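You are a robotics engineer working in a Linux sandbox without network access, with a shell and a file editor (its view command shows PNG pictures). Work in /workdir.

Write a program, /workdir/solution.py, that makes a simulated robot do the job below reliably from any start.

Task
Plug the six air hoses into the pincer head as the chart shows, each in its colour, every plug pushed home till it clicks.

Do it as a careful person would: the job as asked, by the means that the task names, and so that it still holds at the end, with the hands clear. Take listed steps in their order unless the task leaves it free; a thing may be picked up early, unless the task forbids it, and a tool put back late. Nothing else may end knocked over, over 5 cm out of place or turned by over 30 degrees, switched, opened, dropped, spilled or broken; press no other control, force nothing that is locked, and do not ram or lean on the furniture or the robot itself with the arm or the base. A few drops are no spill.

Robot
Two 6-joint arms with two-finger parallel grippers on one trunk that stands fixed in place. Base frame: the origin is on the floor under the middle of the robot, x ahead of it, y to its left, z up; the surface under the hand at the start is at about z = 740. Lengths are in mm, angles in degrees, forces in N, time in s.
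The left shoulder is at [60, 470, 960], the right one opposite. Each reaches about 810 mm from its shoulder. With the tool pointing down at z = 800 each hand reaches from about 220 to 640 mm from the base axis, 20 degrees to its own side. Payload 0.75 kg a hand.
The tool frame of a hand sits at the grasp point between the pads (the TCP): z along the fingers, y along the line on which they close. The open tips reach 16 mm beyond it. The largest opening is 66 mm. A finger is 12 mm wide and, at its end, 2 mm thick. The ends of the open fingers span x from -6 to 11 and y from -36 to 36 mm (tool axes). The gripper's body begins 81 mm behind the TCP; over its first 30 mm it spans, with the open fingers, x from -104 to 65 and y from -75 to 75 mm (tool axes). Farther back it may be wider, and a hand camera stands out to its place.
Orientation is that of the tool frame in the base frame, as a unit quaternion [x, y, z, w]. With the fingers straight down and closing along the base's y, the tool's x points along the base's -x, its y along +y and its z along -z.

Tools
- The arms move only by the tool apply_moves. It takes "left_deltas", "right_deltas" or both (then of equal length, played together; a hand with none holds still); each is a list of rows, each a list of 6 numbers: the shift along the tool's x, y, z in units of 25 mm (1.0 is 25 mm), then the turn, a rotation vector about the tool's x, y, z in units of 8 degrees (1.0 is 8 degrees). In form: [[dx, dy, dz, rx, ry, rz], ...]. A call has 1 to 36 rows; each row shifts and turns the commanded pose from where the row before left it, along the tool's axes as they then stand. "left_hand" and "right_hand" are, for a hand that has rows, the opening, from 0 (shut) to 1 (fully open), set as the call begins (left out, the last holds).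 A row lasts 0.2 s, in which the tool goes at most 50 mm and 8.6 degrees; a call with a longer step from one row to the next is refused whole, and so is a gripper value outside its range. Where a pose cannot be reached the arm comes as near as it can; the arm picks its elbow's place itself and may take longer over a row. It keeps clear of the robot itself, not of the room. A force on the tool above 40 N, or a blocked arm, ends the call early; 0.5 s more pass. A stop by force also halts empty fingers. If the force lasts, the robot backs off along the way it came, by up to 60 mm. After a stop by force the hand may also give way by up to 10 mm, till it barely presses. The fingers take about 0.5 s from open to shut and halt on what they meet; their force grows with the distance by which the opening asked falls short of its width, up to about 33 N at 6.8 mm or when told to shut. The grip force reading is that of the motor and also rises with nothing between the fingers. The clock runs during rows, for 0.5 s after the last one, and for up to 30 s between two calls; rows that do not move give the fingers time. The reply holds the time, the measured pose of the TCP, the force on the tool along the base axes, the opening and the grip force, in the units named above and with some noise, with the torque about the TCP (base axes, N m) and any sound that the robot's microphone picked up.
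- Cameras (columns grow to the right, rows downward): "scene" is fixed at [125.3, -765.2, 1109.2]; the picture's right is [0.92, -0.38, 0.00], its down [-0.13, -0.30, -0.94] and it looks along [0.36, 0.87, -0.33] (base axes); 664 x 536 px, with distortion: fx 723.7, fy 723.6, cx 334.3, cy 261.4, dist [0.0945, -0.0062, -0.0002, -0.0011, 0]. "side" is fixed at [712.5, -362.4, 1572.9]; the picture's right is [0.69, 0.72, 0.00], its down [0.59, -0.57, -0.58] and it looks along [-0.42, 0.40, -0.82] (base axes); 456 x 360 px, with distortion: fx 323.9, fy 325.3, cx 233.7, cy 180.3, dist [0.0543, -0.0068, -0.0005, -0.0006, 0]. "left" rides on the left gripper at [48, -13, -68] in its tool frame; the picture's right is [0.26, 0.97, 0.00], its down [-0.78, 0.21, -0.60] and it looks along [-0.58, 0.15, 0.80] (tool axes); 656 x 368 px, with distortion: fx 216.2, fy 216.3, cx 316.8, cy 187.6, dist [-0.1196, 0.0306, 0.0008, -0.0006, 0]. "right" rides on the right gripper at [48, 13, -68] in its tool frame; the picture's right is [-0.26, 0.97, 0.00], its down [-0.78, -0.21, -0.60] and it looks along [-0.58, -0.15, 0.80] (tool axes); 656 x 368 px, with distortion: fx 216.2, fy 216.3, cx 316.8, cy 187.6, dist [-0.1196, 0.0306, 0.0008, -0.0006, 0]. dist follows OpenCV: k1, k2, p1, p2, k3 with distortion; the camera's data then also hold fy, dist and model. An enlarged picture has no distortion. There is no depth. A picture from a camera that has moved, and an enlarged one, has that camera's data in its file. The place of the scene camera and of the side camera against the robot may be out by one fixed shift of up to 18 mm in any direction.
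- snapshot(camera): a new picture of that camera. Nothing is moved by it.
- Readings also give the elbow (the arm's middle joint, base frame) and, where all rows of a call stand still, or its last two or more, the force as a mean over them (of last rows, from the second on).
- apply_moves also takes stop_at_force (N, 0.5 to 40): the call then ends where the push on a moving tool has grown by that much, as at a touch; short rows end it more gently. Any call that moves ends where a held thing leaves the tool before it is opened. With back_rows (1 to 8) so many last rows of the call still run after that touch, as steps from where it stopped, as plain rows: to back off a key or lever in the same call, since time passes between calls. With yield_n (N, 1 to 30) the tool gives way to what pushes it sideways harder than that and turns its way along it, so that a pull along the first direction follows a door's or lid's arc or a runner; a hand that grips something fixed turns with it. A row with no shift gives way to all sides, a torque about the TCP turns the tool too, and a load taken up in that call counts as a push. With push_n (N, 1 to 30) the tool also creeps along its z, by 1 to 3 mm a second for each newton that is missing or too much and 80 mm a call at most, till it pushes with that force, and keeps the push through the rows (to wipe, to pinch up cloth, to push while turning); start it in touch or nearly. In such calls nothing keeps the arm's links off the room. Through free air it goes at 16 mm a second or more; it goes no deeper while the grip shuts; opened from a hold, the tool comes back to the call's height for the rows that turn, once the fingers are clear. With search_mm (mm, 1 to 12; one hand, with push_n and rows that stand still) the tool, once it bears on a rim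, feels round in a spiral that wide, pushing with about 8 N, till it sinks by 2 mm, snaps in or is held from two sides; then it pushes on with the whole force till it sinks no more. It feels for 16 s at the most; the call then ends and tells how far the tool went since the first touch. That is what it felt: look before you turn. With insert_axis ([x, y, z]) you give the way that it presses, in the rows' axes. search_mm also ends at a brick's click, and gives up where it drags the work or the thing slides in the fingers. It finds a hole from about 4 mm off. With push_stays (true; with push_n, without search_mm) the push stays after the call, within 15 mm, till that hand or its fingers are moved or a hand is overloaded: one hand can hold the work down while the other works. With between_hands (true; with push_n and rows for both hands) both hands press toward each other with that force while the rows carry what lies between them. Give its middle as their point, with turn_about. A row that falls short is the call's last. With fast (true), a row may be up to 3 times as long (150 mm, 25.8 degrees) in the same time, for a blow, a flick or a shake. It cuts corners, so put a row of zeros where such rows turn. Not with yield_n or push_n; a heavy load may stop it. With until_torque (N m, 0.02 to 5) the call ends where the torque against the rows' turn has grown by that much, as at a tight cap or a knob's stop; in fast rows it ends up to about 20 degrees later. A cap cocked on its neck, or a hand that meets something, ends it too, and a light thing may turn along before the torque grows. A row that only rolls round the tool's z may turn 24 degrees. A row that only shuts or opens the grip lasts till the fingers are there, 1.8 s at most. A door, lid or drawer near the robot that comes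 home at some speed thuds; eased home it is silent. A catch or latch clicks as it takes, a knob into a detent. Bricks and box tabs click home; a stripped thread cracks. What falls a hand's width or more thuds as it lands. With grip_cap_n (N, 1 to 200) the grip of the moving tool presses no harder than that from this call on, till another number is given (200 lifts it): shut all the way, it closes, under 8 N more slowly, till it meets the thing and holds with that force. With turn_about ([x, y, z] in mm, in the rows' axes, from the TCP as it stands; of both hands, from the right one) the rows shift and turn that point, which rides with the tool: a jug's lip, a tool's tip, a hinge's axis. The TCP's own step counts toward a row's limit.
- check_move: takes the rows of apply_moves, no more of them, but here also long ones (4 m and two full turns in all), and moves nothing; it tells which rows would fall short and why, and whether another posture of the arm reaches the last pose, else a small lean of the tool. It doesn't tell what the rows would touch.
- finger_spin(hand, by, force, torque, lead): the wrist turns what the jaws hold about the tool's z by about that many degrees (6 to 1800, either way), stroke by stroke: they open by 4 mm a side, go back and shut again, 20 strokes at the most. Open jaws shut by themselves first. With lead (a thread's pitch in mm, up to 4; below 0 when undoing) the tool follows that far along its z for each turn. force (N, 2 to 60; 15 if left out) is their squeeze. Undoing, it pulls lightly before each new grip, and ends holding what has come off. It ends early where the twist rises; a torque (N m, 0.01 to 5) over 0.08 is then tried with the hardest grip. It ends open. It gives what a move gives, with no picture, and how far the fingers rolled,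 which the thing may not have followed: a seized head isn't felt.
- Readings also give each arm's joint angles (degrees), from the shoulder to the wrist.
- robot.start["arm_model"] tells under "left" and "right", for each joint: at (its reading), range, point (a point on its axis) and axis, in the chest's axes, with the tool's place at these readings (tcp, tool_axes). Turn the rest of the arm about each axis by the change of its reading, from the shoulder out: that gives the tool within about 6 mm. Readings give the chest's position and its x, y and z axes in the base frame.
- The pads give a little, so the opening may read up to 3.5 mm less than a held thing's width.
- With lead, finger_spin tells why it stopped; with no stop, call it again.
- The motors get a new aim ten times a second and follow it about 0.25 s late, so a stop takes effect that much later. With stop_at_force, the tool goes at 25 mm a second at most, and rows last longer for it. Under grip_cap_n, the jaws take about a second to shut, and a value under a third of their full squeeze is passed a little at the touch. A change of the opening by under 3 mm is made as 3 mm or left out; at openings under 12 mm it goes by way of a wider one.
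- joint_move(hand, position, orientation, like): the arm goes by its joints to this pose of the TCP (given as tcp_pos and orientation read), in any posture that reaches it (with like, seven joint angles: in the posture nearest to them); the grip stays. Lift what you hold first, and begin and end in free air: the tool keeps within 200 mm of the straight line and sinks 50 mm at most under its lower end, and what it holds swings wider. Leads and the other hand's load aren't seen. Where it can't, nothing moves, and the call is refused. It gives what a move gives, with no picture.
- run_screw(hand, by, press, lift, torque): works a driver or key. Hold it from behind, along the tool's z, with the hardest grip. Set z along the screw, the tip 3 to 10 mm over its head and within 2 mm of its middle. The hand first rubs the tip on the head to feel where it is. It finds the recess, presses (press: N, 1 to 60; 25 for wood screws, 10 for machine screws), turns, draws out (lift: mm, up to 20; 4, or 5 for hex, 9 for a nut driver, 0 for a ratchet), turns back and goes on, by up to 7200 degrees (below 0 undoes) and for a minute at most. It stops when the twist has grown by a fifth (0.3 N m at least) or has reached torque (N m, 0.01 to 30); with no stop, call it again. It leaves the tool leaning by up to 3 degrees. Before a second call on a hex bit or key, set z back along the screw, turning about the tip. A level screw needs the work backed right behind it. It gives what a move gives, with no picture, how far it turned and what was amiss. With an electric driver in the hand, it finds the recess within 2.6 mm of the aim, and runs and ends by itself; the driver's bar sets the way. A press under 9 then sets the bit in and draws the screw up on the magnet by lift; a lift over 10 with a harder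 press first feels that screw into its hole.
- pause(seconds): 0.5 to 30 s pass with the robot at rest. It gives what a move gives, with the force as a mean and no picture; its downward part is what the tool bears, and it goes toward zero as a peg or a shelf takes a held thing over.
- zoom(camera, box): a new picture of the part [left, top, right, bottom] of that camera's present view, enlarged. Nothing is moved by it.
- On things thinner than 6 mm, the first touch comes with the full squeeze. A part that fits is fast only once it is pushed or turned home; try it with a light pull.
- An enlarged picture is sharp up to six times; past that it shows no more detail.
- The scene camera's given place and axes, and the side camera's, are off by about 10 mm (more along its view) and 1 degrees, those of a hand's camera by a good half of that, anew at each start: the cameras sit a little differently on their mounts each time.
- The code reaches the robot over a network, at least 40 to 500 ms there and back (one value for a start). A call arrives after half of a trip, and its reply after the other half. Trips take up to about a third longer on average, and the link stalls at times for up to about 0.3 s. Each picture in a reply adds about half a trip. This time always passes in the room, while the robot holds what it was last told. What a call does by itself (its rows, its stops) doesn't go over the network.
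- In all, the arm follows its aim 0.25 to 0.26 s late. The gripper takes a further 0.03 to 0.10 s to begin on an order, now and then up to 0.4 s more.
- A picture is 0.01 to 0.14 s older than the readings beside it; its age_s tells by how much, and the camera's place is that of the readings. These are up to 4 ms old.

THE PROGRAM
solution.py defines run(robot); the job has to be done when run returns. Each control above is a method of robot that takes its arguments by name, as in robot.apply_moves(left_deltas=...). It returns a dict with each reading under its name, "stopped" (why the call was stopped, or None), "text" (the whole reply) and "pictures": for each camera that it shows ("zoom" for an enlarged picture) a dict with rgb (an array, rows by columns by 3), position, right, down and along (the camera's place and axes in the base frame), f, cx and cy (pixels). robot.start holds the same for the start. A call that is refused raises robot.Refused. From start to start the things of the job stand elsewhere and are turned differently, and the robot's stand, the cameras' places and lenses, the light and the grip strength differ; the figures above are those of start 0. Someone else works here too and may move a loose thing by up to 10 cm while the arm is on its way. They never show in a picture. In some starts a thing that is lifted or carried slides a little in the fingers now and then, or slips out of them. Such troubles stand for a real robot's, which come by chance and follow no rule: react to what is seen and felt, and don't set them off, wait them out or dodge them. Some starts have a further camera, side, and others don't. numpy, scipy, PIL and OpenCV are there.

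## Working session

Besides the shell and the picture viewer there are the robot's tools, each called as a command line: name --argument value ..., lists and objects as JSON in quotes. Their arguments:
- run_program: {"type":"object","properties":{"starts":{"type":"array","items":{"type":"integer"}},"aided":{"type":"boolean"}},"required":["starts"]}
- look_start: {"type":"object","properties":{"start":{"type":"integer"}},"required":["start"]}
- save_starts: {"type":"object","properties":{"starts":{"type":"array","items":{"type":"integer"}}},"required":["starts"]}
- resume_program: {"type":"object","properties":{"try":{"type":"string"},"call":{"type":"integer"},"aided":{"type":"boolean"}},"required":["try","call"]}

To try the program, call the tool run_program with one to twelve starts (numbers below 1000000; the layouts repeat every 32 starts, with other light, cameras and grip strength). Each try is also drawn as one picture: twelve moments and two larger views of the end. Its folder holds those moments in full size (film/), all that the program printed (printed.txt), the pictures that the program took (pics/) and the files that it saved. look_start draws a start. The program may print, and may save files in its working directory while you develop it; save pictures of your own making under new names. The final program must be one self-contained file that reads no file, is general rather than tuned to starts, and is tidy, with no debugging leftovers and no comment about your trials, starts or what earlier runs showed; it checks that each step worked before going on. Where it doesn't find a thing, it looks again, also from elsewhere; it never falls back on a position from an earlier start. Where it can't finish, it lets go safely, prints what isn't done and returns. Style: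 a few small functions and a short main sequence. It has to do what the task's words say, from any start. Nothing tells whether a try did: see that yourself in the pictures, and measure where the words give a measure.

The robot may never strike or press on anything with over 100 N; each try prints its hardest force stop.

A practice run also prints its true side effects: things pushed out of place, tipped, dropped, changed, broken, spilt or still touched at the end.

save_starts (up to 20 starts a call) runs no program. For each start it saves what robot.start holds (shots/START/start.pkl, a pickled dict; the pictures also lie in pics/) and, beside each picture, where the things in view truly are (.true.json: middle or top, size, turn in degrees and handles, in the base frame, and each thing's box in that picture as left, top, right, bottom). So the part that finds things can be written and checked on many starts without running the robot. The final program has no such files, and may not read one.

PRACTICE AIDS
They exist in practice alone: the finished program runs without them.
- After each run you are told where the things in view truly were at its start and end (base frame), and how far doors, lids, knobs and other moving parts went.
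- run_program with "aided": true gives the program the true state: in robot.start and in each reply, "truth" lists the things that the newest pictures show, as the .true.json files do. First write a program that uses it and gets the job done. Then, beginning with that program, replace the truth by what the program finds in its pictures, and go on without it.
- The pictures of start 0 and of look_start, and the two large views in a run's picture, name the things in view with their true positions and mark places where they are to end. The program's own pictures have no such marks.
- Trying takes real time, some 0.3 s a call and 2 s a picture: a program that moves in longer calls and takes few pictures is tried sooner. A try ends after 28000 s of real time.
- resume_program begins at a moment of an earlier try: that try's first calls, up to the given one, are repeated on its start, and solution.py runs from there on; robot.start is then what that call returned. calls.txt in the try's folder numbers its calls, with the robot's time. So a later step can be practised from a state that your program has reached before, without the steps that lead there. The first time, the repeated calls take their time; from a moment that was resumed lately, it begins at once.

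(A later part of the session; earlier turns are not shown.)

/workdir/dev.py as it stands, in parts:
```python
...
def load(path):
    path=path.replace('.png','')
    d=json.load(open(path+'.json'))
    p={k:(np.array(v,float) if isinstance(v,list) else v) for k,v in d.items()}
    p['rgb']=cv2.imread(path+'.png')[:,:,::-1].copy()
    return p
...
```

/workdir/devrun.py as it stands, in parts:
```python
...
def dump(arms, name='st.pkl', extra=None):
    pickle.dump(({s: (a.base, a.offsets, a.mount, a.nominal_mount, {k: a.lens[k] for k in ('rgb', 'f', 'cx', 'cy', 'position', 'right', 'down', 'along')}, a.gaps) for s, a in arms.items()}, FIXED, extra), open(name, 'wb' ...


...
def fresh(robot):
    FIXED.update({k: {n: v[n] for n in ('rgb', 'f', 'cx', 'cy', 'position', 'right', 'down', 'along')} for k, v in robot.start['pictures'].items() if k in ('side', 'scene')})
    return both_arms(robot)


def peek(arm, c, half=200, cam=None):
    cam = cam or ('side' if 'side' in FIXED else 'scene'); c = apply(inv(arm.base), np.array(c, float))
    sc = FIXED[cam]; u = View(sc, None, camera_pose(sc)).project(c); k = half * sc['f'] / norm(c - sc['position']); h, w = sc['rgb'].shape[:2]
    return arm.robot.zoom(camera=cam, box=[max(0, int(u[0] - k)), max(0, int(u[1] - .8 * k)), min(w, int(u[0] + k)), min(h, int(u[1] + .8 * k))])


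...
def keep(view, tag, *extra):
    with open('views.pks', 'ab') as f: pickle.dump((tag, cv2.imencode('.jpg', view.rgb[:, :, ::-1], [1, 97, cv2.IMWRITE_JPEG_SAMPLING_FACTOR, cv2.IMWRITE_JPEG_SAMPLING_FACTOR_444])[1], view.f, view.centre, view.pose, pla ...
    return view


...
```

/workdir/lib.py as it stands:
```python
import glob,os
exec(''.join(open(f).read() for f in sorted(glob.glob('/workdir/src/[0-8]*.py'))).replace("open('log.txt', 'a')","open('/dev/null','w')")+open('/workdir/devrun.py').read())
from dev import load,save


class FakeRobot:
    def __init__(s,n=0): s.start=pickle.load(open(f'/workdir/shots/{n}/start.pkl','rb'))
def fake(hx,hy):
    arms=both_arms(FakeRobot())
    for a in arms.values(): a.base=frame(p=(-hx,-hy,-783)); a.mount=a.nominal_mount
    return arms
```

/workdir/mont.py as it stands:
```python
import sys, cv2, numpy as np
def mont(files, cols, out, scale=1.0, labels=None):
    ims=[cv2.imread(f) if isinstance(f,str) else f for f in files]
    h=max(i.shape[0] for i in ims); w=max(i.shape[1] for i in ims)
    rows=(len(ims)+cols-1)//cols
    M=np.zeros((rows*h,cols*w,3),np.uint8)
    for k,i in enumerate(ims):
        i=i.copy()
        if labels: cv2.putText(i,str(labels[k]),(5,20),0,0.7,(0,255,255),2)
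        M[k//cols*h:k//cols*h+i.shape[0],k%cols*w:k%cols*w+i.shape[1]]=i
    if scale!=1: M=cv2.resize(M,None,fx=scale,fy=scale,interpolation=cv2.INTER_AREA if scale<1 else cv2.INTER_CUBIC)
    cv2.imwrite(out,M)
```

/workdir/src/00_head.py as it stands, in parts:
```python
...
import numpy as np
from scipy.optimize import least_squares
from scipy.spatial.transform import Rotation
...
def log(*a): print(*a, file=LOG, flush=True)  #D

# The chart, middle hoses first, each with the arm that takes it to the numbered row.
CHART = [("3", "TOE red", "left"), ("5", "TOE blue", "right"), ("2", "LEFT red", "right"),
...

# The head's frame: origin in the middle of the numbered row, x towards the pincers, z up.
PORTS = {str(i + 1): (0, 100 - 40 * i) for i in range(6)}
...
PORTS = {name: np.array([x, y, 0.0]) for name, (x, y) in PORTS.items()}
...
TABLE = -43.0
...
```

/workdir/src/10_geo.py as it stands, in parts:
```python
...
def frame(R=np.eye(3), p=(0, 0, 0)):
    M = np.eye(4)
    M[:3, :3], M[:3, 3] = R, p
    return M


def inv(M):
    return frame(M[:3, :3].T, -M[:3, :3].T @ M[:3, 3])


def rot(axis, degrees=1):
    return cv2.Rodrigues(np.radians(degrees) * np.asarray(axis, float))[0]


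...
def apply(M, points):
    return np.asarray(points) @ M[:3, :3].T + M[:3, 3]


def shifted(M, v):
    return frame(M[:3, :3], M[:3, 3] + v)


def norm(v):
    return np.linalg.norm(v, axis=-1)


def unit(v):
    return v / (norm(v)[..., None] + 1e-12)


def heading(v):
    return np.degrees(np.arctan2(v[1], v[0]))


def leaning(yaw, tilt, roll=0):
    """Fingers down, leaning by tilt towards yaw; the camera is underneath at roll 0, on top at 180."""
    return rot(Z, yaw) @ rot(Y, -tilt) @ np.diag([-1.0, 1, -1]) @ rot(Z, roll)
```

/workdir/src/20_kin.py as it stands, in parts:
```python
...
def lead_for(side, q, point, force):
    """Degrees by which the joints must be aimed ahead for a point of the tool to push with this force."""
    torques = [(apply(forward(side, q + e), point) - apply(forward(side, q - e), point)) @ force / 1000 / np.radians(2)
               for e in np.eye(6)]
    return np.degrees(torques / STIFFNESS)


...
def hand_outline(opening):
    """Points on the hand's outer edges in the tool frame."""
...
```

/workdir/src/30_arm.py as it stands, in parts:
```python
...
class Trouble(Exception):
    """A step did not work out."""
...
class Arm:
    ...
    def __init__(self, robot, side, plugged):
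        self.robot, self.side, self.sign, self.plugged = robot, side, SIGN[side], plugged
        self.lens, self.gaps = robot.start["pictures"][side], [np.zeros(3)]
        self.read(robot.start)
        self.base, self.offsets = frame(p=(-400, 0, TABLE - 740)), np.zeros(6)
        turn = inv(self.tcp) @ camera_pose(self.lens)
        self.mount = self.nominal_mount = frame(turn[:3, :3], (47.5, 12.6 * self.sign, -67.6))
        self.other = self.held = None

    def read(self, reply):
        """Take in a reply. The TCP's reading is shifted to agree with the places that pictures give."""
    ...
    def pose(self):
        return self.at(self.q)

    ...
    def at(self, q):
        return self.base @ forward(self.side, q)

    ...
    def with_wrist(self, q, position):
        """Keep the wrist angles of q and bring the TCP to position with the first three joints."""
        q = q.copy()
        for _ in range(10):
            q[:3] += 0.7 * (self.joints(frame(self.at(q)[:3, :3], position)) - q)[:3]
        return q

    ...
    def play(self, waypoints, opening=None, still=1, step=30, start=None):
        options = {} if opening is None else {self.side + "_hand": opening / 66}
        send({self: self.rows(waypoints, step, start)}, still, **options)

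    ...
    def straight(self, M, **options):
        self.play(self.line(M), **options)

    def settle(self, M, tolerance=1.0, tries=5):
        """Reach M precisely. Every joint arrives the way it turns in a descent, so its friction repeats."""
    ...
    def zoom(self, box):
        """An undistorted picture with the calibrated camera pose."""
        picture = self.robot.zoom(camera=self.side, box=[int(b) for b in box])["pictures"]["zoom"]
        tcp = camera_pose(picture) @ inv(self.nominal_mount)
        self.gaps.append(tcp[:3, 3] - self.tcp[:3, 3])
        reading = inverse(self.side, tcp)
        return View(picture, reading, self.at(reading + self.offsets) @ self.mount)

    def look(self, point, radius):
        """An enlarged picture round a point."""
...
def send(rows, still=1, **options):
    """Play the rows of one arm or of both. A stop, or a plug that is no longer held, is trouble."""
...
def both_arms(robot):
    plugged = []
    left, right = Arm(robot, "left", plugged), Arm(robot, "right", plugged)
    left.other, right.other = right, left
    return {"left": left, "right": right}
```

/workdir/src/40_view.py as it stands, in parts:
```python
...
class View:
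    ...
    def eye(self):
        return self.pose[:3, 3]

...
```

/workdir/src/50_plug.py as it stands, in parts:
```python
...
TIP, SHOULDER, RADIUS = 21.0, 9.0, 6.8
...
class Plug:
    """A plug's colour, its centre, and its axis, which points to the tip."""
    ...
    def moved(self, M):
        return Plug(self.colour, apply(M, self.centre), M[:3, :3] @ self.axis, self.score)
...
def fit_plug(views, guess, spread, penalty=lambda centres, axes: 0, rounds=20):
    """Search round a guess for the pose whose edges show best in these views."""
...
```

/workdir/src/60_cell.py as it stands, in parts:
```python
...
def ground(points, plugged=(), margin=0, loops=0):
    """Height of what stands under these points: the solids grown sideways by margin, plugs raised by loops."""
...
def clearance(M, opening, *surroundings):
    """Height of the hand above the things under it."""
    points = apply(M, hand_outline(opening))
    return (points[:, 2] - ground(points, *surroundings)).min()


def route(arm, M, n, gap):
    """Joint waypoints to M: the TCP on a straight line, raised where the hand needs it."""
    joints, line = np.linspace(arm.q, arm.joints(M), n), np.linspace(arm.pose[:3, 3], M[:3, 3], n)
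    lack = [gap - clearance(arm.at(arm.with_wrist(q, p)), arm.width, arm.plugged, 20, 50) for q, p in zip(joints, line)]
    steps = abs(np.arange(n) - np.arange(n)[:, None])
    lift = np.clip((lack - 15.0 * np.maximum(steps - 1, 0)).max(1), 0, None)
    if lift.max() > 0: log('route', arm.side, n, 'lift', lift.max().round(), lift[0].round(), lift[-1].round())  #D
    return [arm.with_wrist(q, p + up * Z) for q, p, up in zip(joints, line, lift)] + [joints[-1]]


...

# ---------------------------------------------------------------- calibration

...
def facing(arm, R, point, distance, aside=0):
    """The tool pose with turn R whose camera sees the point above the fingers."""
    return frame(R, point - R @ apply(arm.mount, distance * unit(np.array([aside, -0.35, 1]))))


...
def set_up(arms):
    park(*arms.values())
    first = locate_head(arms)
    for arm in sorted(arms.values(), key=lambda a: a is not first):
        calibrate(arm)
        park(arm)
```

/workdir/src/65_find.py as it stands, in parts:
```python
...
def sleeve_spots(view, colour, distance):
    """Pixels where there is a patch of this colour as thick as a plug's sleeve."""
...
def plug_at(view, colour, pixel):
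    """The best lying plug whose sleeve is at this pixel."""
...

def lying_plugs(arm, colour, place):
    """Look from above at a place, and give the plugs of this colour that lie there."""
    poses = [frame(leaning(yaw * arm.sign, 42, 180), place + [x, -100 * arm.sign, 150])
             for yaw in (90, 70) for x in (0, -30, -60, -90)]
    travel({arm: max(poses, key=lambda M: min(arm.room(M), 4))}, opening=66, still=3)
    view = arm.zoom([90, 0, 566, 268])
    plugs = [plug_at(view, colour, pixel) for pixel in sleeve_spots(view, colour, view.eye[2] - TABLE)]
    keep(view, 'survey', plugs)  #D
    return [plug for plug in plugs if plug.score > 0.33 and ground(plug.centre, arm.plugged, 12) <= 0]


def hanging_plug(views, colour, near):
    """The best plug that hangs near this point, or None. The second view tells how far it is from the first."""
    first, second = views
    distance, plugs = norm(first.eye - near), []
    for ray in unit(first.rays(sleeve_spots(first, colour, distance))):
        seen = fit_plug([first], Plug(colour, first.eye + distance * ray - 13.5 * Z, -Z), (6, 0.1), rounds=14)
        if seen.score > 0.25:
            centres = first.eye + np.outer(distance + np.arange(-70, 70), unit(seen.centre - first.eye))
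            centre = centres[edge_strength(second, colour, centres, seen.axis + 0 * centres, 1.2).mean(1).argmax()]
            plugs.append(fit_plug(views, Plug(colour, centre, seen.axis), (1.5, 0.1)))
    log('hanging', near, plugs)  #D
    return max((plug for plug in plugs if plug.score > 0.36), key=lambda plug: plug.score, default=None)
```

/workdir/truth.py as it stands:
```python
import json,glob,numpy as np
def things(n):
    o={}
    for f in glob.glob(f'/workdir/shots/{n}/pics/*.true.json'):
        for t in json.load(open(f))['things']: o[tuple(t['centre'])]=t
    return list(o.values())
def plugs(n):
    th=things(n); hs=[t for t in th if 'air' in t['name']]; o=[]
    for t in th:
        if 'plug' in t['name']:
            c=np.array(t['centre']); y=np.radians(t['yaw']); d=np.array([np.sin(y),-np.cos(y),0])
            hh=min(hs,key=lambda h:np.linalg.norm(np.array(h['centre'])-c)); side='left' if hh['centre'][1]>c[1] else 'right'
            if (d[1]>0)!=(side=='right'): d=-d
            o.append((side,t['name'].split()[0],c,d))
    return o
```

```bash
cd /workdir; cp -r src old/src_030 2>/dev/null; python3 - <<'E'
import re
def sub(f,a,b):
    s=open(f).read(); assert a in s,(f,a); open(f,'w').write(s.replace(a,b,1))
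s=open('src/00_head.py').read()
i=s.index('# The chart, middle'); j=s.index("# The head's frame")
s=s[:i]+'''# The chart in working order: the middle pincer first, and red before the blue that arches over it.
CHART = [("3", "TOE red"), ("5", "TOE blue"), ("2", "LEFT red"), ("1", "LEFT blue"), ("4", "RIGHT red"), ("6", "RIGHT blue")]
SPARE = "4"  # while it is free, a plug can stand in this port to change hands

'''+s[j:]
s=s.replace('import least_squares','import least_squares, linear_sum_assignment')
open('src/00_head.py','w').write(s)
sub('src/30_arm.py','self.other = self.held = None','self.other = self.held = self.port = None\n        self.misses = []')
sub('src/30_arm.py','    plugged = []\n','    plugged = {}  # the ports with a plug in them, and whether it has clicked\n')
s=open('src/60_cell.py').read()
i=s.index('def route'); j=s.index('# ---------------------------------------------------------------- calibration')
s=s[:i]+'''def route(arm, M, shares, gap):
    """Joint waypoints to M: the TCP on a straight line, raised where the hand needs it."""
    joints, line = arm.q + np.outer(shares, arm.joints(M) - arm.q), arm.pose[:3, 3] + np.outer(shares, (M - arm.pose)[:3, 3])
    lack = [gap - clearance(arm.at(arm.with_wrist(q, p)), arm.width, arm.plugged, 20, 50) for q, p in zip(joints, line)]
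    steps = abs(np.arange(len(shares)) - np.arange(len(shares))[:, None])
    lift = np.clip((lack - 15.0 * np.maximum(steps - 1, 0)).max(1), 0, None)
    if lift.max() > 0: log('route', arm.side, len(shares), 'lift', lift.max().round(), lift[0].round(), lift[-1].round())  #D
    return [arm.with_wrist(q, p + up * Z) for q, p, up in zip(joints, line, lift)] + [joints[-1]]


def travel(goals, gap=25, opening=None, still=1, gently=False):
    """Take one arm or both through free air to their goals; gently, so that what hangs from a hand does not swing."""
    n = 2 + int(max(max(norm((M - arm.pose)[:3, 3]) / 25, abs(arm.joints(M) - arm.q).max() / 5.5) for arm, M in goals.items()))
    shares = np.polyval([6, -15, 10, 0, 0, 0], np.linspace(0, 1, 34)) if gently else np.linspace(0, 1, n)
    options = {arm.side + "_hand": opening / 66 for arm in goals if opening and not arm.held}
    send({arm: arm.rows(route(arm, M, shares, gap), 30) for arm, M in goals.items()}, still, **options)


def overlook(arm, x=50, y=260):
    """A pose from which the hand's camera looks down on a place; y counts towards the arm's own side."""
    poses = (frame(leaning(yaw * arm.sign, 42, 180), (x - back, -(y + 100) * arm.sign, 150))
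             for yaw in (90, 70) for back in (0, 30, 60, 90))
    return max(poses, key=lambda M: min(arm.room(M), 4))


def park(*arms):
    """Take these arms out of the way, to where they see the loose hoses."""
    goals = {arm: overlook(arm) for arm in arms}
    if any(norm((M - arm.pose)[:3, 3]) > 20 for arm, M in goals.items()):
        travel(goals, gap=60, opening=66, still=3)


'''+s[j:]
open('src/60_cell.py','w').write(s)

s=open('src/65_find.py').read()
i=s.index('def lying_plugs'); j=s.index('def hanging_plug')
s=s[:i]+'''def lying_plugs(arm, colour):
    """The plugs of this colour that lie under the hand's camera."""
    view = arm.zoom([90, 0, 566, 268])
    plugs = [plug_at(view, colour, pixel) for pixel in sleeve_spots(view, colour, view.eye[2] - TABLE)]
    keep(view, 'survey', plugs)  #D
    return [plug for plug in plugs if plug.score > 0.33 and ground(plug.centre, arm.plugged, 12) <= 0]


def survey(arms, colour, place):
    """The loose plugs of this colour that the arms see from where they are parked, or over another place."""
    plugs = []
    for arm in arms.values():
        if place:
            travel({arm: overlook(arm, *place)}, still=3)
        plugs += lying_plugs(arm, colour)
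        park(arm)
    plugs.sort(key=lambda plug: -plug.score)
    return [plug for i, plug in enumerate(plugs) if all(norm(plug.centre - better.centre) > 15 for better in plugs[:i])]


'''+s[j:]
open('src/65_find.py','w').write(s)
E
cat > src/68_plan.py <<'E'


# ---------------------------------------------------------------- choosing how to hold things

FINGER_END, GRIP_AT, OPENING, HOVER, RELAY_COST = np.array([4.0, 0, 16.3]), -4.0, 24, 130, 50
GOOD_GRIP = Plug(None, np.array([8.5, 0, 14]), unit(np.array([0.743, 0, 0.669])))


def grasp_pose(plug, lean, bank):
    """The tool leans by lean towards the lying plug's tip and is banked about the plug's axis."""
    pitch = np.degrees(np.arcsin(plug.axis[2]))
    R = rot(plug.axis, bank) @ leaning(heading(plug.axis), lean + pitch, 180)
    down = unit(R[:, 2] - (R[:, 2] @ plug.axis) * plug.axis)
    depth = RADIUS - 0.3 - 5 * abs(np.sin(np.radians(lean))) - (OPENING / 2 - 1) * abs(np.sin(np.radians(bank)))
    return frame(R, plug.at(GRIP_AT) + depth * down - R @ FINGER_END)


def best_grasp(arm, plug):
    """The cost and the style of the best way to take a lying plug. Only a lean of 42 will do for plugging in."""
    options = [(np.inf, None)]
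    for lean, extra in ((42, 0), (20, 34), (0, 30), (-20, 40)):
        for bank in (0, -8, 8, -16, 16, -24, 24)[:7 if extra else 5]:
            M = grasp_pose(plug, lean, bank)
            if min(arm.room(M), arm.room(shifted(M, 30 * Z))) > 3 and clearance(M, OPENING, arm.plugged, 4) > -3:
                options.append((abs(bank) + extra, (lean, bank)))
    return min(options, key=lambda option: option[0])


def holding(held, yaw, tip, axis=-Z):
    """The tool pose, leaning towards yaw, that gives the held plug this axis and puts its tip at this point."""
    R = leaning(yaw, 90 - heading(held.axis[[0, 2]]))
    R = rot(np.degrees(np.cross(R @ held.axis, axis))) @ R
    return frame(R, tip - R @ held.at(TIP))


def hovering(M):
    """From where to come down to M: above it and towards the arm, so as to stay beside the finished hoses."""
    return shifted(M, HOVER * Z - 45 * unit(M[:3, 2] * [1, 1, 0]))


def best_yaw(arm, port, neighbours=None, held=GOOD_GRIP):
    """The cost and the direction of the best way for this arm to lean over a port and push."""
    neighbours = [PORTS[name] for name in neighbours or arm.plugged if name != port]
    options, outline = [(np.inf, None)], hand_outline(OPENING)
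    for yaw in range(-10 * arm.sign, 121 * arm.sign, 10 * arm.sign):
        M = holding(held, yaw, PORTS[port] - 13 * Z)
        room = min(arm.room(M), arm.room(hovering(M)), arm.room(shifted(M, -70 * Z)) + 3)
        if room > 2:
            points = apply(M, outline[outline[:, 2] < -20])
            crowding = sum(np.exp(-(norm((points - p)[:, :2]) + 0.4 * (points[:, 2] - 30)).min() / 15) for p in neighbours)
            options.append((100 * crowding + 60 / room + abs(abs(yaw) - 70) / 15, yaw))
    return min(options, key=lambda option: option[0])


def efforts(arms, hoses):
    """What each end of each of these hoses, done in turn, costs in either hand. A row end can change hands."""
    cost, neighbours = {}, list(arms["left"].plugged)
    for number, ring in hoses:
        neighbours += [number, ring]
        cost.update({(arm, port): min(best_yaw(arm, port, neighbours)[0], 400) for arm in arms.values() for port in (number, ring)})
        if SPARE not in neighbours:
            cost.update({(arm, number): min(cost[arm, number], cost[arm.other, number] + RELAY_COST) for arm in arms.values()})
    return cost


def pair_up(plugs):
    """Group the plugs by hose. Each comes with the side on which its partner lies: 1 left, -1 right, 0 unknown."""
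    groups, rest = [], list(plugs)
    while rest:
        plug = rest.pop(0)
        groups.append([(plug, 0)])
        for other in rest:
            along, across = (other.centre - plug.centre) @ np.array([plug.axis, np.cross(Z, plug.axis)]).T
            if abs(along) < 18 and 32 < abs(across) < 56 and other.axis @ plug.axis > 0.8:
                groups[-1] = [(plug, np.sign(across)), (other, -np.sign(across))]
                rest.remove(other)
                break
    return groups


def ways_to_begin(arms, group, hoses, cost):
    """For each of these hoses, the best (cost, arm, plug, style, ports) to make it from this group of plugs."""
    ways = {hose: [(1000, None)] for hose in hoses}
    for plug, side in group:
        doubt = 250 * max(0, 0.45 - plug.score) + 60 * (ground(plug.centre, (), 5) > TABLE)
        for arm in arms.values():
            grasp, style = best_grasp(arm, plug)
            misses = sum(norm(plug.centre - place) < 15 for place in arm.misses)
            for hose in hoses:
                for way, (own, other) in ((1, hose), (-1, hose[::-1])):
                    twist = 100 if side == -way * arm.sign else 40 * (side == 0) + 10 * (way < 0)
                    total = grasp + doubt + 50 * misses + twist + cost[arm, own] + cost[arm.other, other]
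                    ways[hose].append((total, arm, plug, style, (own, other)))
    return [min(ways[hose], key=lambda way: way[0]) for hose in hoses]


def choose(arms, plugs, hoses):
    """How to begin the first hose so that suitable ones are left for the others of its colour, or None."""
    cost = efforts(arms, hoses)
    alike = [hose for hose in hoses if colour_of(hose) == colour_of(hoses[0])]
    table = [ways_to_begin(arms, group, alike, cost) for group in pair_up(plugs)]
    totals = np.reshape([[way[0] for way in row] for row in table], (-1, len(alike)))
    log('plugs', plugs, '\n', totals.T)  #D
    rows, columns = linear_sum_assignment(totals - 1000 * (np.arange(len(alike)) == 0))
    ways = [table[row][0] for row in rows[columns == 0]]
    return next((way[1:] for way in ways if way[1]), None)


def colour_of(hose):
    return hose[1].split()[1]
E
cat > src/70_pick.py <<'E'


# ---------------------------------------------------------------- picking a hose up

def shut_on(arm, plug):
    """Shut the fingers and make sure that the plug is between them."""
    arm.play([], opening=0, still=5)
    if not 10 < arm.width < 14.5:
        raise Trouble("the fingers missed the plug")
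    arm.held = plug.moved(inv(arm.pose))
    log('shut', arm.held.centre, arm.held.axis * 10)  #D


def let_go(arm):
    """Open the fingers and draw them back."""
    arm.held = None
    arm.play([], opening=max(arm.width, 28), still=3)
    arm.straight(shifted(arm.pose, -60 * arm.pose[:3, 2] + 30 * Z))


def pick(arm, plug, style):
    """Check a lying plug from close by and take it. Tells whether there was one."""
    arm.misses.append(plug.centre)
    travel({arm: shifted(grasp_pose(plug, *style), 30 * Z)}, gap=15, opening=OPENING, still=3)
    view = arm.look(plug.centre, 50)
    log('near', arm.side, plug, style)  #D
    plug = fit_plug([view], plug, (3, 0.1), resting)
    log('near', plug); keep(view, 'near', plug)  #D
    if plug.score < 0.4:
        return False
    M = grasp_pose(plug, *style)
    arm.settle(shifted(M, 16 * Z), 1.5)
    arm.straight(M, step=5)
    shut_on(arm, plug)
    arm.misses.pop()
    arm.straight(shifted(arm.pose, 60 * Z), step=15)
    return True


def pick_hose(arms, hoses):
    """Take a loose hose for the first of these by one plug, looking in further places if need be."""
    for place in (None, None, (70, 30), (170, 340), (-60, 340)):
        park(*arms.values())
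        choice = choose(arms, survey(arms, colour_of(hoses[0]), place), hoses)
        if choice:
            arm, plug, style, (arm.port, arm.other.port) = choice
            if pick(arm, plug, style):
                return
    raise Trouble(f"no loose {colour_of(hoses[0])} hose was found")


# ---------------------------------------------------------------- getting the other end

def meeting_place(arm):
    """Where the free end of a hose is to hang: between the arms, above the finished hoses."""
    return apply(arm.base, (350, 0, 0)) * [1, 1, 0] + 205 * Z


def curving(arm):
    """Which way along x the hose is to curve from this arm's plug."""
    return 1 if arm.port.isdigit() else -1


def hanging_pose(arm):
    """The tool pose from which the hose, curving its own way, hangs down to the meeting place."""
    R = leaning(80 * arm.sign, 85, 90 * arm.sign * curving(arm))
    return frame(R, meeting_place(arm) + 325 * Z + 50 * (R @ arm.held.axis) * [1, 1, 0] - R @ arm.held.centre)


def hang(arm):
    """Draw the hose up slowly beside the head, then carry it to the meeting place."""
    places = np.linspace(arm.pose[:3, 3], [meeting_place(arm)[0], -260 * arm.sign, 0], 8) * [1, 1, 0]
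    stages = ([frame(leaning(50 * arm.sign, tilt, 90 * arm.sign * curving(arm)), place + z * Z) for tilt, z in ((10, 230), (50, 545))]
              for place in places)
    for M in max(stages, key=lambda poses: min(6, *map(arm.room, poses))):
        if M[2, 3] > arm.pose[2, 3] + 60:
            travel({arm: M}, gently=M[2, 3] > 300)
    travel({arm: hanging_pose(arm)}, gently=True)


def close_in(arm, plug, yaw):
    """Come up to an upright plug along the fingers and take it."""
    M = holding(GOOD_GRIP, yaw, plug.at(TIP), plug.axis)
    travel({arm: M @ frame(p=-55 * Z)}, gap=0, opening=32)
    for distance in (32, 14, 0):
        arm.straight(M @ frame(p=-distance * Z), step=6)
    shut_on(arm, plug)


def catch(arm):
    """Take the plug that hangs from the other hand, and bring that hand down beside this one."""
    spot, plug = meeting_place(arm), None
    for swing_time in (5, 15, 25):
        views = []
        for yaw, wait in ((45, swing_time), (85, 0.5)):
            travel({arm: facing(arm, leaning(yaw * arm.sign, 48), spot, 200)}, opening=66)
            arm.robot.pause(seconds=wait)
            views.append(arm.look(spot, 100))
            keep(views[-1], 'hang', spot)  #D
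            for _ in range(SWING): keep(arm.look(spot, 100), 'swing', spot, arm.reply['time_s'])  #D
        plug = hanging_plug(views, arm.other.held.colour, spot)
        if plug:
            break
    else:
        raise Trouble("the hose's free end was not seen")
    close_in(arm, plug, 75 * arm.sign)
    travel({arm.other: frame(leaning(-75 * arm.sign, 48), plug.centre + [70 * curving(arm), 110 * arm.sign, 20])})


def hand_over(arm):
    """Let the other hand lift the hose, and leave this hand's plug hanging under it."""
    R = leaning(75 * arm.sign, 60)
    travel({arm.other: hanging_pose(arm.other), arm: frame(R, meeting_place(arm) + 25 * Z - R @ arm.held.centre)})
    peek(arm, meeting_place(arm) + 150 * Z, 300, 'scene')  #D
    let_go(arm)


def badly_held(arm):
    """Whether the plug sits in the fingers in a way that will not do for plugging it in."""
    return abs(heading(arm.held.axis[[0, 2]]) - 42) > 12
E
cat > src/75_insert.py <<'E'


# ---------------------------------------------------------------- plugging in

FINGER_CORNER = np.array([9, 0, 16.3])


def watching(arm, point, yaw):
    """A pose from which this arm sees, past its own plug, a point that the other one leans over at this yaw."""
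    R = leaning(arm.sign * max(65, 120 - abs(yaw)), 48)
    poses = (facing(arm, R, point, distance, -0.33 * arm.sign) for distance in (200, 230, 260))
    return max(poses, key=lambda M: min(arm.room(M), 3))


def measure(arm):
    """Find with both cameras how the plug sits in the fingers."""
    plug, tool = arm.plug, arm.pose
    views = [eye.look(plug.centre, 46) for eye in (arm, arm.other)]
    between_pads = lambda centres, axes: (apply(inv(tool), centres)[:, 1] / 8) ** 2 + (axes @ tool[:3, 1] / 0.3) ** 2
    fits = [fit_plug(views, plug, spread, between_pads) for spread in ((1, 0.03), (2.5, 0.1), (4, 0.2))]
    arm.held = max(fits, key=lambda fit: fit.score).moved(inv(tool))
    log('held', arm.held.centre, 'tip', arm.held.at(TIP), 'ang %.1f %.1f' % (heading(arm.held.axis[[0, 2]]), np.degrees(arm.held.axis[1])), [round(float(f.score), 2) for f in fits])  #D
    for v in views: keep(v, 'held', arm.plug)  #D


def press(arm, M, point, forces, farthest):
    """Push down along the vertical through M, force by force, till the tool has gone so far or a snap is heard.
    Drift is met by a side force, so that the plug does not jam. Tells whether it snapped."""
    aim, side, snapped = arm.q, np.zeros(3), False
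    for force in [*forces, 0]:
        off = arm.pose[:3, 3] - M[:3, 3]
        side = np.clip(side - 0.6 * off * [1, 1, 0], -5, 5)
        if snapped or abs(off[2]) > farthest or abs(arm.force[2]) > 35:
            force, side = 0, 0 * side
        q = arm.joints(shifted(M, (off[2] - np.sign(force)) * Z))
        start, aim = aim, q + lead_for(arm.side, q, point, side - force * Z)
        arm.play(np.linspace(start, aim, 4)[1:], start=start)
        log('     press', force, 'sunk %.1f' % (M[2, 3] - arm.pose[2, 3]), side)  #D
        snapped = snapped or "snap" in arm.reply["text"]
        if force == 0:
            return snapped


def lean_over(arm, port, held=GOOD_GRIP):
    cost, yaw = best_yaw(arm, port, held=held)
    log('PORT', port, arm.side, yaw, round(min(cost, 999)), arm.reply['time_s'])  #D
    if yaw is None:
        raise Trouble(f"port {port} is out of reach")
    return yaw


def start_plug(arm, port):
    """Bring the held plug over a port, push it in as far as it goes easily, and let go."""
    hole, yaw = PORTS[port], lean_over(arm, port, arm.held)
    M = hovering(holding(arm.held, yaw, hole))
    travel({arm: M, arm.other: watching(arm.other, apply(M, arm.held.centre), yaw)}, still=3)
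    measure(arm)
    M = holding(arm.held, yaw, hole)
    arm.play(arm.line(shifted(hovering(M), (40 - HOVER) * Z)), step=15, still=0)
    arm.straight(shifted(M, 16 * Z), step=10)
    arm.settle(shifted(M, 3 * Z), 0.8)
    keep(arm.look(hole + 15 * Z, 60), 'above', arm.plug, hole); log('above', arm.plug.at(TIP) - hole)  #D
    arm.straight(shifted(M, -3 * Z), step=2)
    snapped = press(arm, M, arm.held.at(TIP), (4, 8, 12), 6.5)
    log('started', arm.plug.at(TIP) - hole)  #D
    if arm.plug.at(TIP)[2] > -5:
        raise Trouble(f"the plug did not enter port {port}")
    arm.plugged[port] = snapped
    let_go(arm)


def standing(port, colour=None):
    """A plug that has been started in this port."""
    return Plug(colour, PORTS[port] + (TIP - 7.5) * Z, -Z)


def push_home(arm, port):
    """Shut the fingers round the hose behind a started plug and push on the plug's back till it snaps."""
    R = leaning(lean_over(arm, port), 48)
    M = frame(R, standing(port).at(-TIP - 4) + unit(R[:, 2] * [1, 1, 0]) - R @ FINGER_CORNER)
    travel({arm: M @ frame(p=-55 * Z)}, gap=0, opening=22)
    arm.straight(shifted(M, 8 * Z), step=12)
    arm.settle(M, 1.2, 3)
    arm.play([], opening=0, still=4)
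    arm.plugged[port] = press(arm, M, FINGER_CORNER, (7, 12, 16, 20, 23, 26, 26, 28, 28, 30, 32, 34), 13)
    let_go(arm)
    if not arm.plugged[port]:
        raise Trouble(f"the plug in port {port} did not click")
    log('HOME', port)  #D


def take_out(arm, port, colour):
    """Take a started plug and pull it out of its port."""
    close_in(arm, standing(port, colour), lean_over(arm, port))
    M, q = arm.pose, arm.q
    arm.play([q + lead_for(arm.side, q, arm.held.at(TIP), 14 * Z)], step=3)
    log('pulled', arm.pose[:3, 3] - M[:3, 3])  #D
    arm.straight(shifted(M, 50 * Z), step=5)
    del arm.plugged[port]
E
cat > src/80_job.py <<'E'


# ---------------------------------------------------------------- the job

def handier(arms, port):
    return min(arms.values(), key=lambda arm: best_yaw(arm, port)[0])


def must_change_hands(arm, port, neighbours=None):
    return best_yaw(arm, port, neighbours)[0] > best_yaw(arm.other, port, neighbours)[0] + RELAY_COST


def take_both_ends(arms, hoses):
    """One step towards having a plug of the hose well held in each hand. Tells whether that is so already."""
    holders = [arm for arm in arms.values() if arm.held]
    if not holders:
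        pick_hose(arms, hoses)
    elif len(holders) == 1:
        park(holders[0].other) if holders[0].pose[2, 3] < 150 else None
        hang(holders[0])
        catch(holders[0].other)
    elif any(map(badly_held, holders)):
        arm = next(filter(badly_held, holders))
        hand_over(arm)
        catch(arm)
    else:
        return True


def next_step(arms, hoses):
    """Bring the first of these hoses one step on, from what the hands hold and what is in the ports."""
    (number, ring), colour, plugged = hoses[0], colour_of(hoses[0]), arms["left"].plugged
    holder = {arm.port: arm for arm in arms.values() if arm.held}
    if ring not in plugged:
        if take_both_ends(arms, hoses):
            start_plug(holder[ring], ring)
    elif number in plugged:
        port = ring if plugged[number] else number
        arm = handier(arms, port)
        park(arm.other)
        push_home(arm, port)
    elif holder:
        relay = SPARE not in plugged and must_change_hands(holder[number], number)
        start_plug(holder[number], SPARE if relay else number)
    elif plugged.get(SPARE) is False:
        arm = handier(arms, number)
        park(arm.other)
        arm.port = number
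        take_out(arm, SPARE, colour)
    else:
        arm = handier(arms, ring)
        park(arm.other)
        arm.port, arm.other.port = ring, number
        take_out(arm, ring, colour)


def back_off(arms):
    """After trouble: raise the hands that are low, keeping what they hold."""
    for arm in arms.values():
        if arm.pose[2, 3] < 120:
            arm.straight(shifted(arm.pose, 50 * Z), step=15) if arm.held else let_go(arm)


def connect(arms, hoses):
    """Plug the first of these hoses in, going on after trouble. Tells whether both its plugs clicked."""
    troubles = 0
    while troubles < 4 and not all(map(arms["left"].plugged.get, hoses[0])):
        try:
            next_step(arms, hoses)
        except Trouble as trouble:
            troubles += 1
            print(f"hose {hoses[0][0]}: {trouble}")
            log('TROUBLE', trouble, arms['left'].reply['time_s'])  #D
            peek(arms['left'], [50, 0, 100], 450, 'scene')  #D
            back_off(arms)
    return all(map(arms["left"].plugged.get, hoses[0]))


def work_order(arms):
    """The chart's hoses; the spare port's own hose comes last if the one after it has to change hands."""
    return CHART[:4] + CHART[:3:-1] if must_change_hands(arms["left"], "6", PORTS.keys() - {"4"}) else CHART
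E
cat > e_full.py <<'E'

SWING = 0

def run(robot):
    arms = fresh(robot)
    set_up(arms)
    dump(arms)
    hoses = work_order(arms)
    for i, hose in enumerate(hoses[:LIMIT]):
        log('HOSE', hose, arms['left'].reply['time_s'])
        done = connect(arms, hoses[i:])
        print(hose[0], done, end='; ')
        if not done: break
        park(*arms.values())
        peek(arms['left'], [50, 0, 30], 170)
LIMIT = 6
E
cat > t.py <<'E'
from lib import *
import truth,time
H=pickle.load(open('heads.pkl','rb'))
for n in range(32):
    _,hx,hy=H[n]; arms=fake(hx,hy); t=time.time()
    P=[Plug(c,p-[hx,hy,783],d,0.55) for s,c,p,d in truth.plugs(n)]
    hoses=work_order(arms); out=[]
    for i,h in enumerate(hoses):
        ps=[p for p in P if p.colour==colour_of(h)]
        ch=choose(arms,ps,hoses[i:])
        if not ch: out.append('NONE'); continue
        arm,plug,style,ports=ch
        g=next(g for g in pair_up(ps) if any(p is plug for p,_ in g)); side=next(s for p,s in g if p is plug)
        P=[p for p in P if not any(p is q for q,_ in g)]
        rowarm=arm if ports[0].isdigit() else arm.other
        ringc=best_yaw(rowarm.other,h[1]); arm.plugged[h[1]]=True
        rel=SPARE not in arm.plugged and h[0]!=SPARE and must_change_hands(rowarm,h[0])
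        rowc=best_yaw(rowarm,SPARE if rel else h[0]); arm.plugged[h[0]]=True
        nat=side*arm.sign*(1 if ports[0].isdigit() else -1)
        out.append('%s%s%s%s%s%s %.0f/%.0f'%(h[0],arm.side[0],'F' if ports[0].isdigit() else 'N','' if style==(42,0) else '%d,%d'%style,{1:'',0:'?',-1:'!'}[nat],'R' if rel else '',ringc[0],rowc[0]))
    print(n,int(hx),int(hy),len(truth.plugs(n)),' | '.join(out),'%.0fs'%(time.time()-t))
E
python3 t.py
```

```text
Traceback (most recent call last):
  File "/workdir/t.py", line 5, in <module>
    _,hx,hy=H[n]; arms=fake(hx,hy); t=time.time()
    ^^^^^^^
ValueError: too many values to unpack (expected 3)
```

```bash
cd /workdir; sed -i 's/_,hx,hy=H\[n\]/_,hx,hy=np.ravel(H[n])[:3]/' t.py; python3 t.py
```

```text
0 344 47 10 3lF 6/6 | 5rF 10/5 | 2rF 3/43 | 1lNR 9/52 | 4lF 5/55 | NONE 1s
1 438 100 10 3rF 4/14 | 5rF 15/5 | 2lNR 3/54 | 1lNR 11/55 | 4lF 7/50 | NONE 1s
2 342 -129 10 3lF 3/7 | 5lF?R 9/68 | 2rF 5/31 | 1rF 13/31 | 6lF?R 3/102 | 4lF 14/103 1s
3 338 -50 10 3lF 4/7 | 5rF 15/5 | 2rF 4/37 | 1lF 89/10 | NONE | 4lF 5/61 1s
4 384 60 10 3lF 6/6 | 5rF 12/5 | 2rFR 3/47 | 1lNR 9/48 | 4lF? 5/50 | NONE 1s
5 435 63 10 3lF 10/5 | 5rF 17/5 | 2rFR 3/48 | 1lNR 12/49 | 4lF 6/51 | NONE 1s
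6 338 -50 10 3lF 4/7 | 5lN 15/5 | 2rF 4/37 | 1rF 10/38 | NONE | 4lF42,8 5/61 1s
7 339 72 10 3lN42,8 4/8 | 5rF 9/5 | 2rF 4/63 | 1lN42,-8R 8/56 | 4lF 5/59 | NONE 1s
8 396 6 10 3rF 4/7 | 5rF 16/4 | 2lN42,8 4/39 | 1lN 11/57 | 4lF 5/52 | NONE 1s
9 438 -50 10 3lF0,16 4/6 | 5lF 18/32 | 2rF 5/32 | 1rF 18/42 | NONE | 4lF 5/62 1s
10 357 -30 10 3lF 4/7 | 5rF 15/4 | 2rF 4/28 | 1lN 10/40 | NONE | 4lF 5/54 1s
11 381 -60 10 3lF 4/7 | 5rF 27/4 | 2rF 4/25 | 1lN 12/34 | NONE | 4lF 5/60 1s
12 351 54 10 3lF42,8 5/6 | 5rF 10/5 | 2rF 3/46 | 1lN42,-16R 9/50 | 4lF 5/52 | NONE 1s
13 387 6 10 3lF? 4/6 | 5rF 15/4 | 2rF? 4/39 | 1lN0,-8 10/55 | 4lF? 5/52 | NONE 1s
14 411 -6 10 3lF 5/6 | 5rF 22/4 | 2rF 4/38 | 1lN 12/53 | 4lF 5/54 | NONE 1s
15 321 -117 10 3lF 3/8 | 5rF 29/7 | 2rF 5/46 | 1lF 61/11 | NONE | NONE 1s
16 354 111 10 3lF 9/7 | 5rF 9/5 | 2rFR 4/50 | 1lNR 9/51 | 4lF 6/52 | NONE 1s
17 420 -50 10 3lF 4/7 | 5lF 15/31 | 2lN42,16 4/29 | 1rF 15/41 | NONE | 4rN 5/61 1s
18 400 0 10 3lN0,16 5/7 | 5rF 18/4 | 2rF 4/38 | 1lN42,-16 11/54 | 4lF 5/53 | NONE 1s
19 393 -9 10 3rF 5/7 | 5rF 18/4 | 2lN42,8 4/36 | 1lN 11/50 | 4lF 5/53 | NONE 1s
20 336 36 10 3lF? 5/6 | 5rF 10/5 | 2rF 4/51 | 1lN42,-8!R 9/59 | 4lF 5/64 | NONE 1s
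21 371 -111 10 3lF 3/8 | 5lFR 9/60 | 2lN0,16 5/24 | 1rF 14/25 | NONE | 4rN 5/94 1s
22 429 96 10 3lN42,8 4/13 | 5rF 14/5 | 2rFR 3/52 | 1lNR 11/53 | 4lF 7/50 | NONE 1s
23 357 105 10 3lF 9/6 | 5rF 9/5 | 2rFR 4/49 | 1lNR 9/50 | 4lF 6/51 | NONE 1s
24 408 15 10 3lF 5/6 | 5rF 17/4 | 2rF 4/42 | 1lNR 11/48 | 4lF 5/52 | NONE 1s
25 387 -39 10 3lF 4/7 | 5rF 23/4 | 2rF 4/28 | 1lN42,-16 12/40 | NONE | 4lF42,8 5/56 1s
26 408 -24 10 3lF 4/7 | 5rF 25/4 | 2rF 4/33 | 1lN 13/47 | NONE | 4lF 5/55 1s
27 390 -3 10 3lF 4/6 | 5rF 16/4 | 2rF 4/37 | 1lN 11/52 | 4lF 5/53 | NONE 1s
28 438 100 10 3lN20,16 4/14 | 5rF42,-8 15/5 | 2rFR 3/54 | 1lNR 11/55 | 4lF 7/50 | NONE 1s
29 447 33 10 3lF 7/5 | 5rF 25/4 | 2rFR 3/47 | 1lNR 14/48 | 4lF42,16 6/52 | NONE 1s
30 390 -57 10 3lF 4/7 | 5lF 12/30 | 2rF 4/26 | 1rF 13/35 | NONE | 4lF 5/60 1s
31 372 84 10 3lF 7/5 | 5lN? 10/5 | 2rFR 3/48 | 1rFR 9/49 | 4lF 6/51 | 6lF? 13/27 1s
```

```bash
cd /workdir; python3 - <<'E'
import truth,numpy as np
for n in (0,3,15,21):
    print(n,[(t['name'][:9],np.round(t['centre'][:2]).astype(int).tolist()) for t in truth.things(n) if 'air' in t['name']])
    print('  ',[(s[0],c[0],np.round(p[:2]).astype(int).tolist()) for s,c,p,d in truth.plugs(n)])
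E
```

```text
0 [('blue air ', [282, 370]), ('red air h', [422, 379]), ('red air h', [524, 373]), ('red air h', [289, -278]), ('blue air ', [322, -270]), ('blue air ', [503, -278])]
   [('l', 'b', [268, 269]), ('l', 'b', [312, 273]), ('l', 'r', [384, 285]), ('l', 'r', [427, 278]), ('l', 'r', [534, 273]), ('l', 'r', [576, 287]), ('r', 'r', [231, -197]), ('r', 'r', [269, -177]), ('r', 'b', [333, -170]), ('r', 'b', [376, -183])]
3 [('blue air ', [258, 281]), ('red air h', [391, 291]), ('red air h', [495, 304]), ('red air h', [235, -405]), ('blue air ', [333, -343]), ('blue air ', [420, -408])]
   [('l', 'b', [206, 194]), ('l', 'b', [248, 180]), ('l', 'r', [328, 212]), ('l', 'r', [368, 192]), ('l', 'r', [465, 207]), ('l', 'r', [509, 204]), ('r', 'r', [217, -299]), ('r', 'r', [265, -314]), ('r', 'b', [321, -241]), ('r', 'b', [363, -250])]
15 [('blue air ', [235, 223]), ('red air h', [356, 194]), ('red air h', [567, 156]), ('red air h', [325, -418]), ('blue air ', [422, -452]), ('blue air ', [446, -400])]
   [('l', 'b', [231, 121]), ('l', 'b', [274, 129]), ('l', 'r', [316, 101]), ('l', 'r', [359, 93]), ('l', 'r', [583, 56]), ('l', 'r', [624, 72]), ('r', 'r', [260, -340]), ('r', 'r', [299, -319]), ('r', 'b', [360, -368]), ('r', 'b', [408, -354])]
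21 [('blue air ', [315, 206]), ('red air h', [393, 208]), ('red air h', [671, 192]), ('red air h', [314, -433]), ('blue air ', [376, -393]), ('blue air ', [632, -390])]
   [('l', 'b', [306, 105]), ('l', 'b', [349, 110]), ('l', 'r', [431, 115]), ('l', 'r', [467, 140]), ('l', 'r', [599, 121]), ('l', 'r', [636, 97]), ('r', 'r', [301, -333]), ('r', 'r', [345, -337]), ('r', 'b', [381, -292]), ('r', 'b', [424, -304])]
```

```bash
cd /workdir; python3 - <<'E'
s=open('t.py').read()
s=s.replace("    hoses=work_order(arms); out=[]","""    c=max((np.array(t['centre']) for t in truth.things(n) if 'blue air' in t['name'] and t['centre'][1]<hy),key=lambda c:c[0])
    P+=[Plug('blue',np.array([c[0]+dx-hx,c[1]+95-hy,-36.2]),Y,0.55) for dx in (-22,22)]
    hoses=work_order(arms); out=[]""")
open('t.py','w').write(s)
E
cp t.py plan_test.py; python3 t.py | cut -c1-140
```

```text
0 344 47 10 3lF 6/6 | 5rF 10/5 | 2rF 3/43 | 1rFR 9/52 | 4lF 5/55 | 6lF 10/35 1s
1 438 100 10 3rF 4/14 | 5lN 15/5 | 2lNR 3/54 | 1rFR 11/55 | 4lF 7/50 | 6rN42,-16 30/29 1s
2 342 -129 10 3lF 3/7 | 5rNR 9/68 | 2rF 5/31 | 1rF 13/31 | 6lF?R 3/102 | 4lF 14/103 1s
3 338 -50 10 3lF 4/7 | 5rF 15/5 | 2rF 4/37 | 1rF 10/38 | 6lFR 3/60 | 4lF 14/62 1s
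4 384 60 10 3lF 6/6 | 5rF 12/5 | 2rFR 3/47 | 1rFR 9/48 | 4lF? 5/50 | 6lF 12/34 1s
5 435 63 10 3lF 10/5 | 5lN 17/5 | 2rFR 3/48 | 1rFR 12/49 | 4lF 6/51 | 6rN42,-8 19/39 1s
6 338 -50 10 3lF 4/7 | 5rF 15/5 | 2rF 4/37 | 1rF 10/38 | 6lFR 3/60 | 4lF42,8 14/62 1s
7 339 72 10 3lN42,8 4/8 | 5rF 9/5 | 2rF 4/63 | 1rFR 8/56 | 4lF 5/59 | 6lF 10/36 1s
8 396 6 10 3rF 4/7 | 5rF 16/4 | 2lN42,8 4/39 | 1lN 11/57 | 4lF 5/52 | 6rN42,-16 11/53 1s
9 438 -50 10 3lF0,16 4/6 | 5lF 18/32 | 2rF 5/32 | 1rF 18/42 | 6rNR 4/62 | 4lF 15/63 1s
10 357 -30 10 3lF 4/7 | 5rF 15/4 | 2rF 4/28 | 1rF42,-16 10/40 | 6lFR 4/54 | 4lF 14/56 1s
11 381 -60 10 3lF 4/7 | 5rF 27/4 | 2rF 4/25 | 1rF 12/34 | 6lFR 3/60 | 4lF 14/61 1s
12 351 54 10 3lF42,8 5/6 | 5rF 10/5 | 2rF 3/46 | 1rFR 9/50 | 4lF 5/52 | 6lF 10/34 1s
13 387 6 10 3lF? 4/6 | 5rF 15/4 | 2rF? 4/39 | 1rF 10/55 | 4lF? 5/52 | 6lF 11/53 1s
14 411 -6 10 3lF 5/6 | 5rF 22/4 | 2rF 4/38 | 1rF 12/53 | 4lF 5/54 | 6lF 12/65 1s
15 321 -117 10 3lF 3/8 | 5rF 29/7 | 2rF 5/46 | 1rF 11/48 | 6lFR 3/103 | NONE 1s
16 354 111 10 3lF 9/7 | 5rF 9/5 | 2rFR 4/50 | 1rFR 9/51 | 4lF 6/52 | 6lF 13/26 1s
17 420 -50 10 3lF 4/7 | 5lF 15/31 | 2lN42,16 4/29 | 1rF 15/41 | 6rNR 4/61 | 4rN 14/62 1s
18 400 0 10 3lN0,16 5/7 | 5rF 18/4 | 2rF 4/38 | 1rF42,-8 11/54 | 4lF 5/53 | 6lF 11/56 1s
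19 393 -9 10 3rF 5/7 | 5rF 18/4 | 2lN42,8 4/36 | 1rF 11/50 | 4lF 5/53 | 6lF 10/60 1s
20 336 36 10 3lF? 5/6 | 5rF 10/5 | 2rF 4/51 | 1rFR 9/59 | 4lF 5/64 | 6lF42,-8 9/44 1s
21 371 -111 10 3lF 3/8 | NONE | 2lN0,16 5/24 | 1rF 14/25 | 6lFR 3/86 | 4rN 13/87 1s
22 429 96 10 3lN42,8 4/13 | 5rF 14/5 | 2rFR 3/52 | 1lNR 11/53 | 4lF 7/50 | 6rN42,-8 24/29 1s
23 357 105 10 3lF 9/6 | 5lN 9/5 | 2rFR 4/49 | 1rFR 9/50 | 4lF 6/51 | 6rN42,-8 13/25 1s
24 408 15 10 3lF 5/6 | 5rF 17/4 | 2rF 4/42 | 1rF42,-8R 11/48 | 4lF 5/52 | 6lF 12/52 1s
25 387 -39 10 3lF 4/7 | 5rF 23/4 | 2rF 4/28 | 1rF 12/40 | 6lFR 3/56 | 4lF42,8 14/57 1s
26 408 -24 10 3lF 4/7 | 5rF 25/4 | 2rF 4/33 | NONE | 6lFR 4/54 | 4lF 14/55 1s
27 390 -3 10 3lF 4/6 | 5rF 16/4 | 2rF 4/37 | 1rF 11/52 | 4lF 5/53 | 6lF 10/56 1s
28 438 100 10 3lN20,16 4/14 | 5lN 15/5 | 2rFR 3/54 | 1rF42,-8R 11/55 | 4lF 7/50 | 6rN42,-16 30/29 1s
29 447 33 10 3lF 7/5 | 5rF 25/4 | 2rFR 3/47 | 1rFR 14/48 | 4lF42,16 6/52 | 6lF 18/52 1s
30 390 -57 10 3lF 4/7 | 5rF 32/4 | 2rF 4/26 | 1rF 13/35 | 6lFR 3/60 | 4lF 14/61 1s
31 372 84 10 3lF 7/5 | 5lN? 10/5 | 2rFR 3/48 | 1rFR 9/49 | 4lF 6/51 | 6rN 13/27 1s
```

```bash
cd /workdir; python3 - <<'E'
import truth,numpy as np,pickle
print({t['name'] for t in truth.things(15)})
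H=pickle.load(open('heads.pkl','rb'))
from mont import mont
import glob
fs=[]
for n in (15,21,26,18):
    fs+=[f'shots/{n}/pics/000_scene.png']
mont(fs,2,'v/a.png',1,['15','21','26','18'])
E
ls shots/15/pics shots/21/pics
```

```text
{'red hose plug', 'blue hose plug', 'red air hose', 'blue air hose'}
shots/15/pics:
000_left.json
000_left.png
000_left.true.json
000_right.json
000_right.png
000_right.true.json
000_scene.json
000_scene.png
000_scene.true.json
000_side.json
000_side.png
000_side.true.json

shots/21/pics:
000_left.json
000_left.png
000_left.true.json
000_right.json
000_right.png
000_right.true.json
000_scene.json
000_scene.png
000_scene.true.json
000_side.json
000_side.png
000_side.true.json
```

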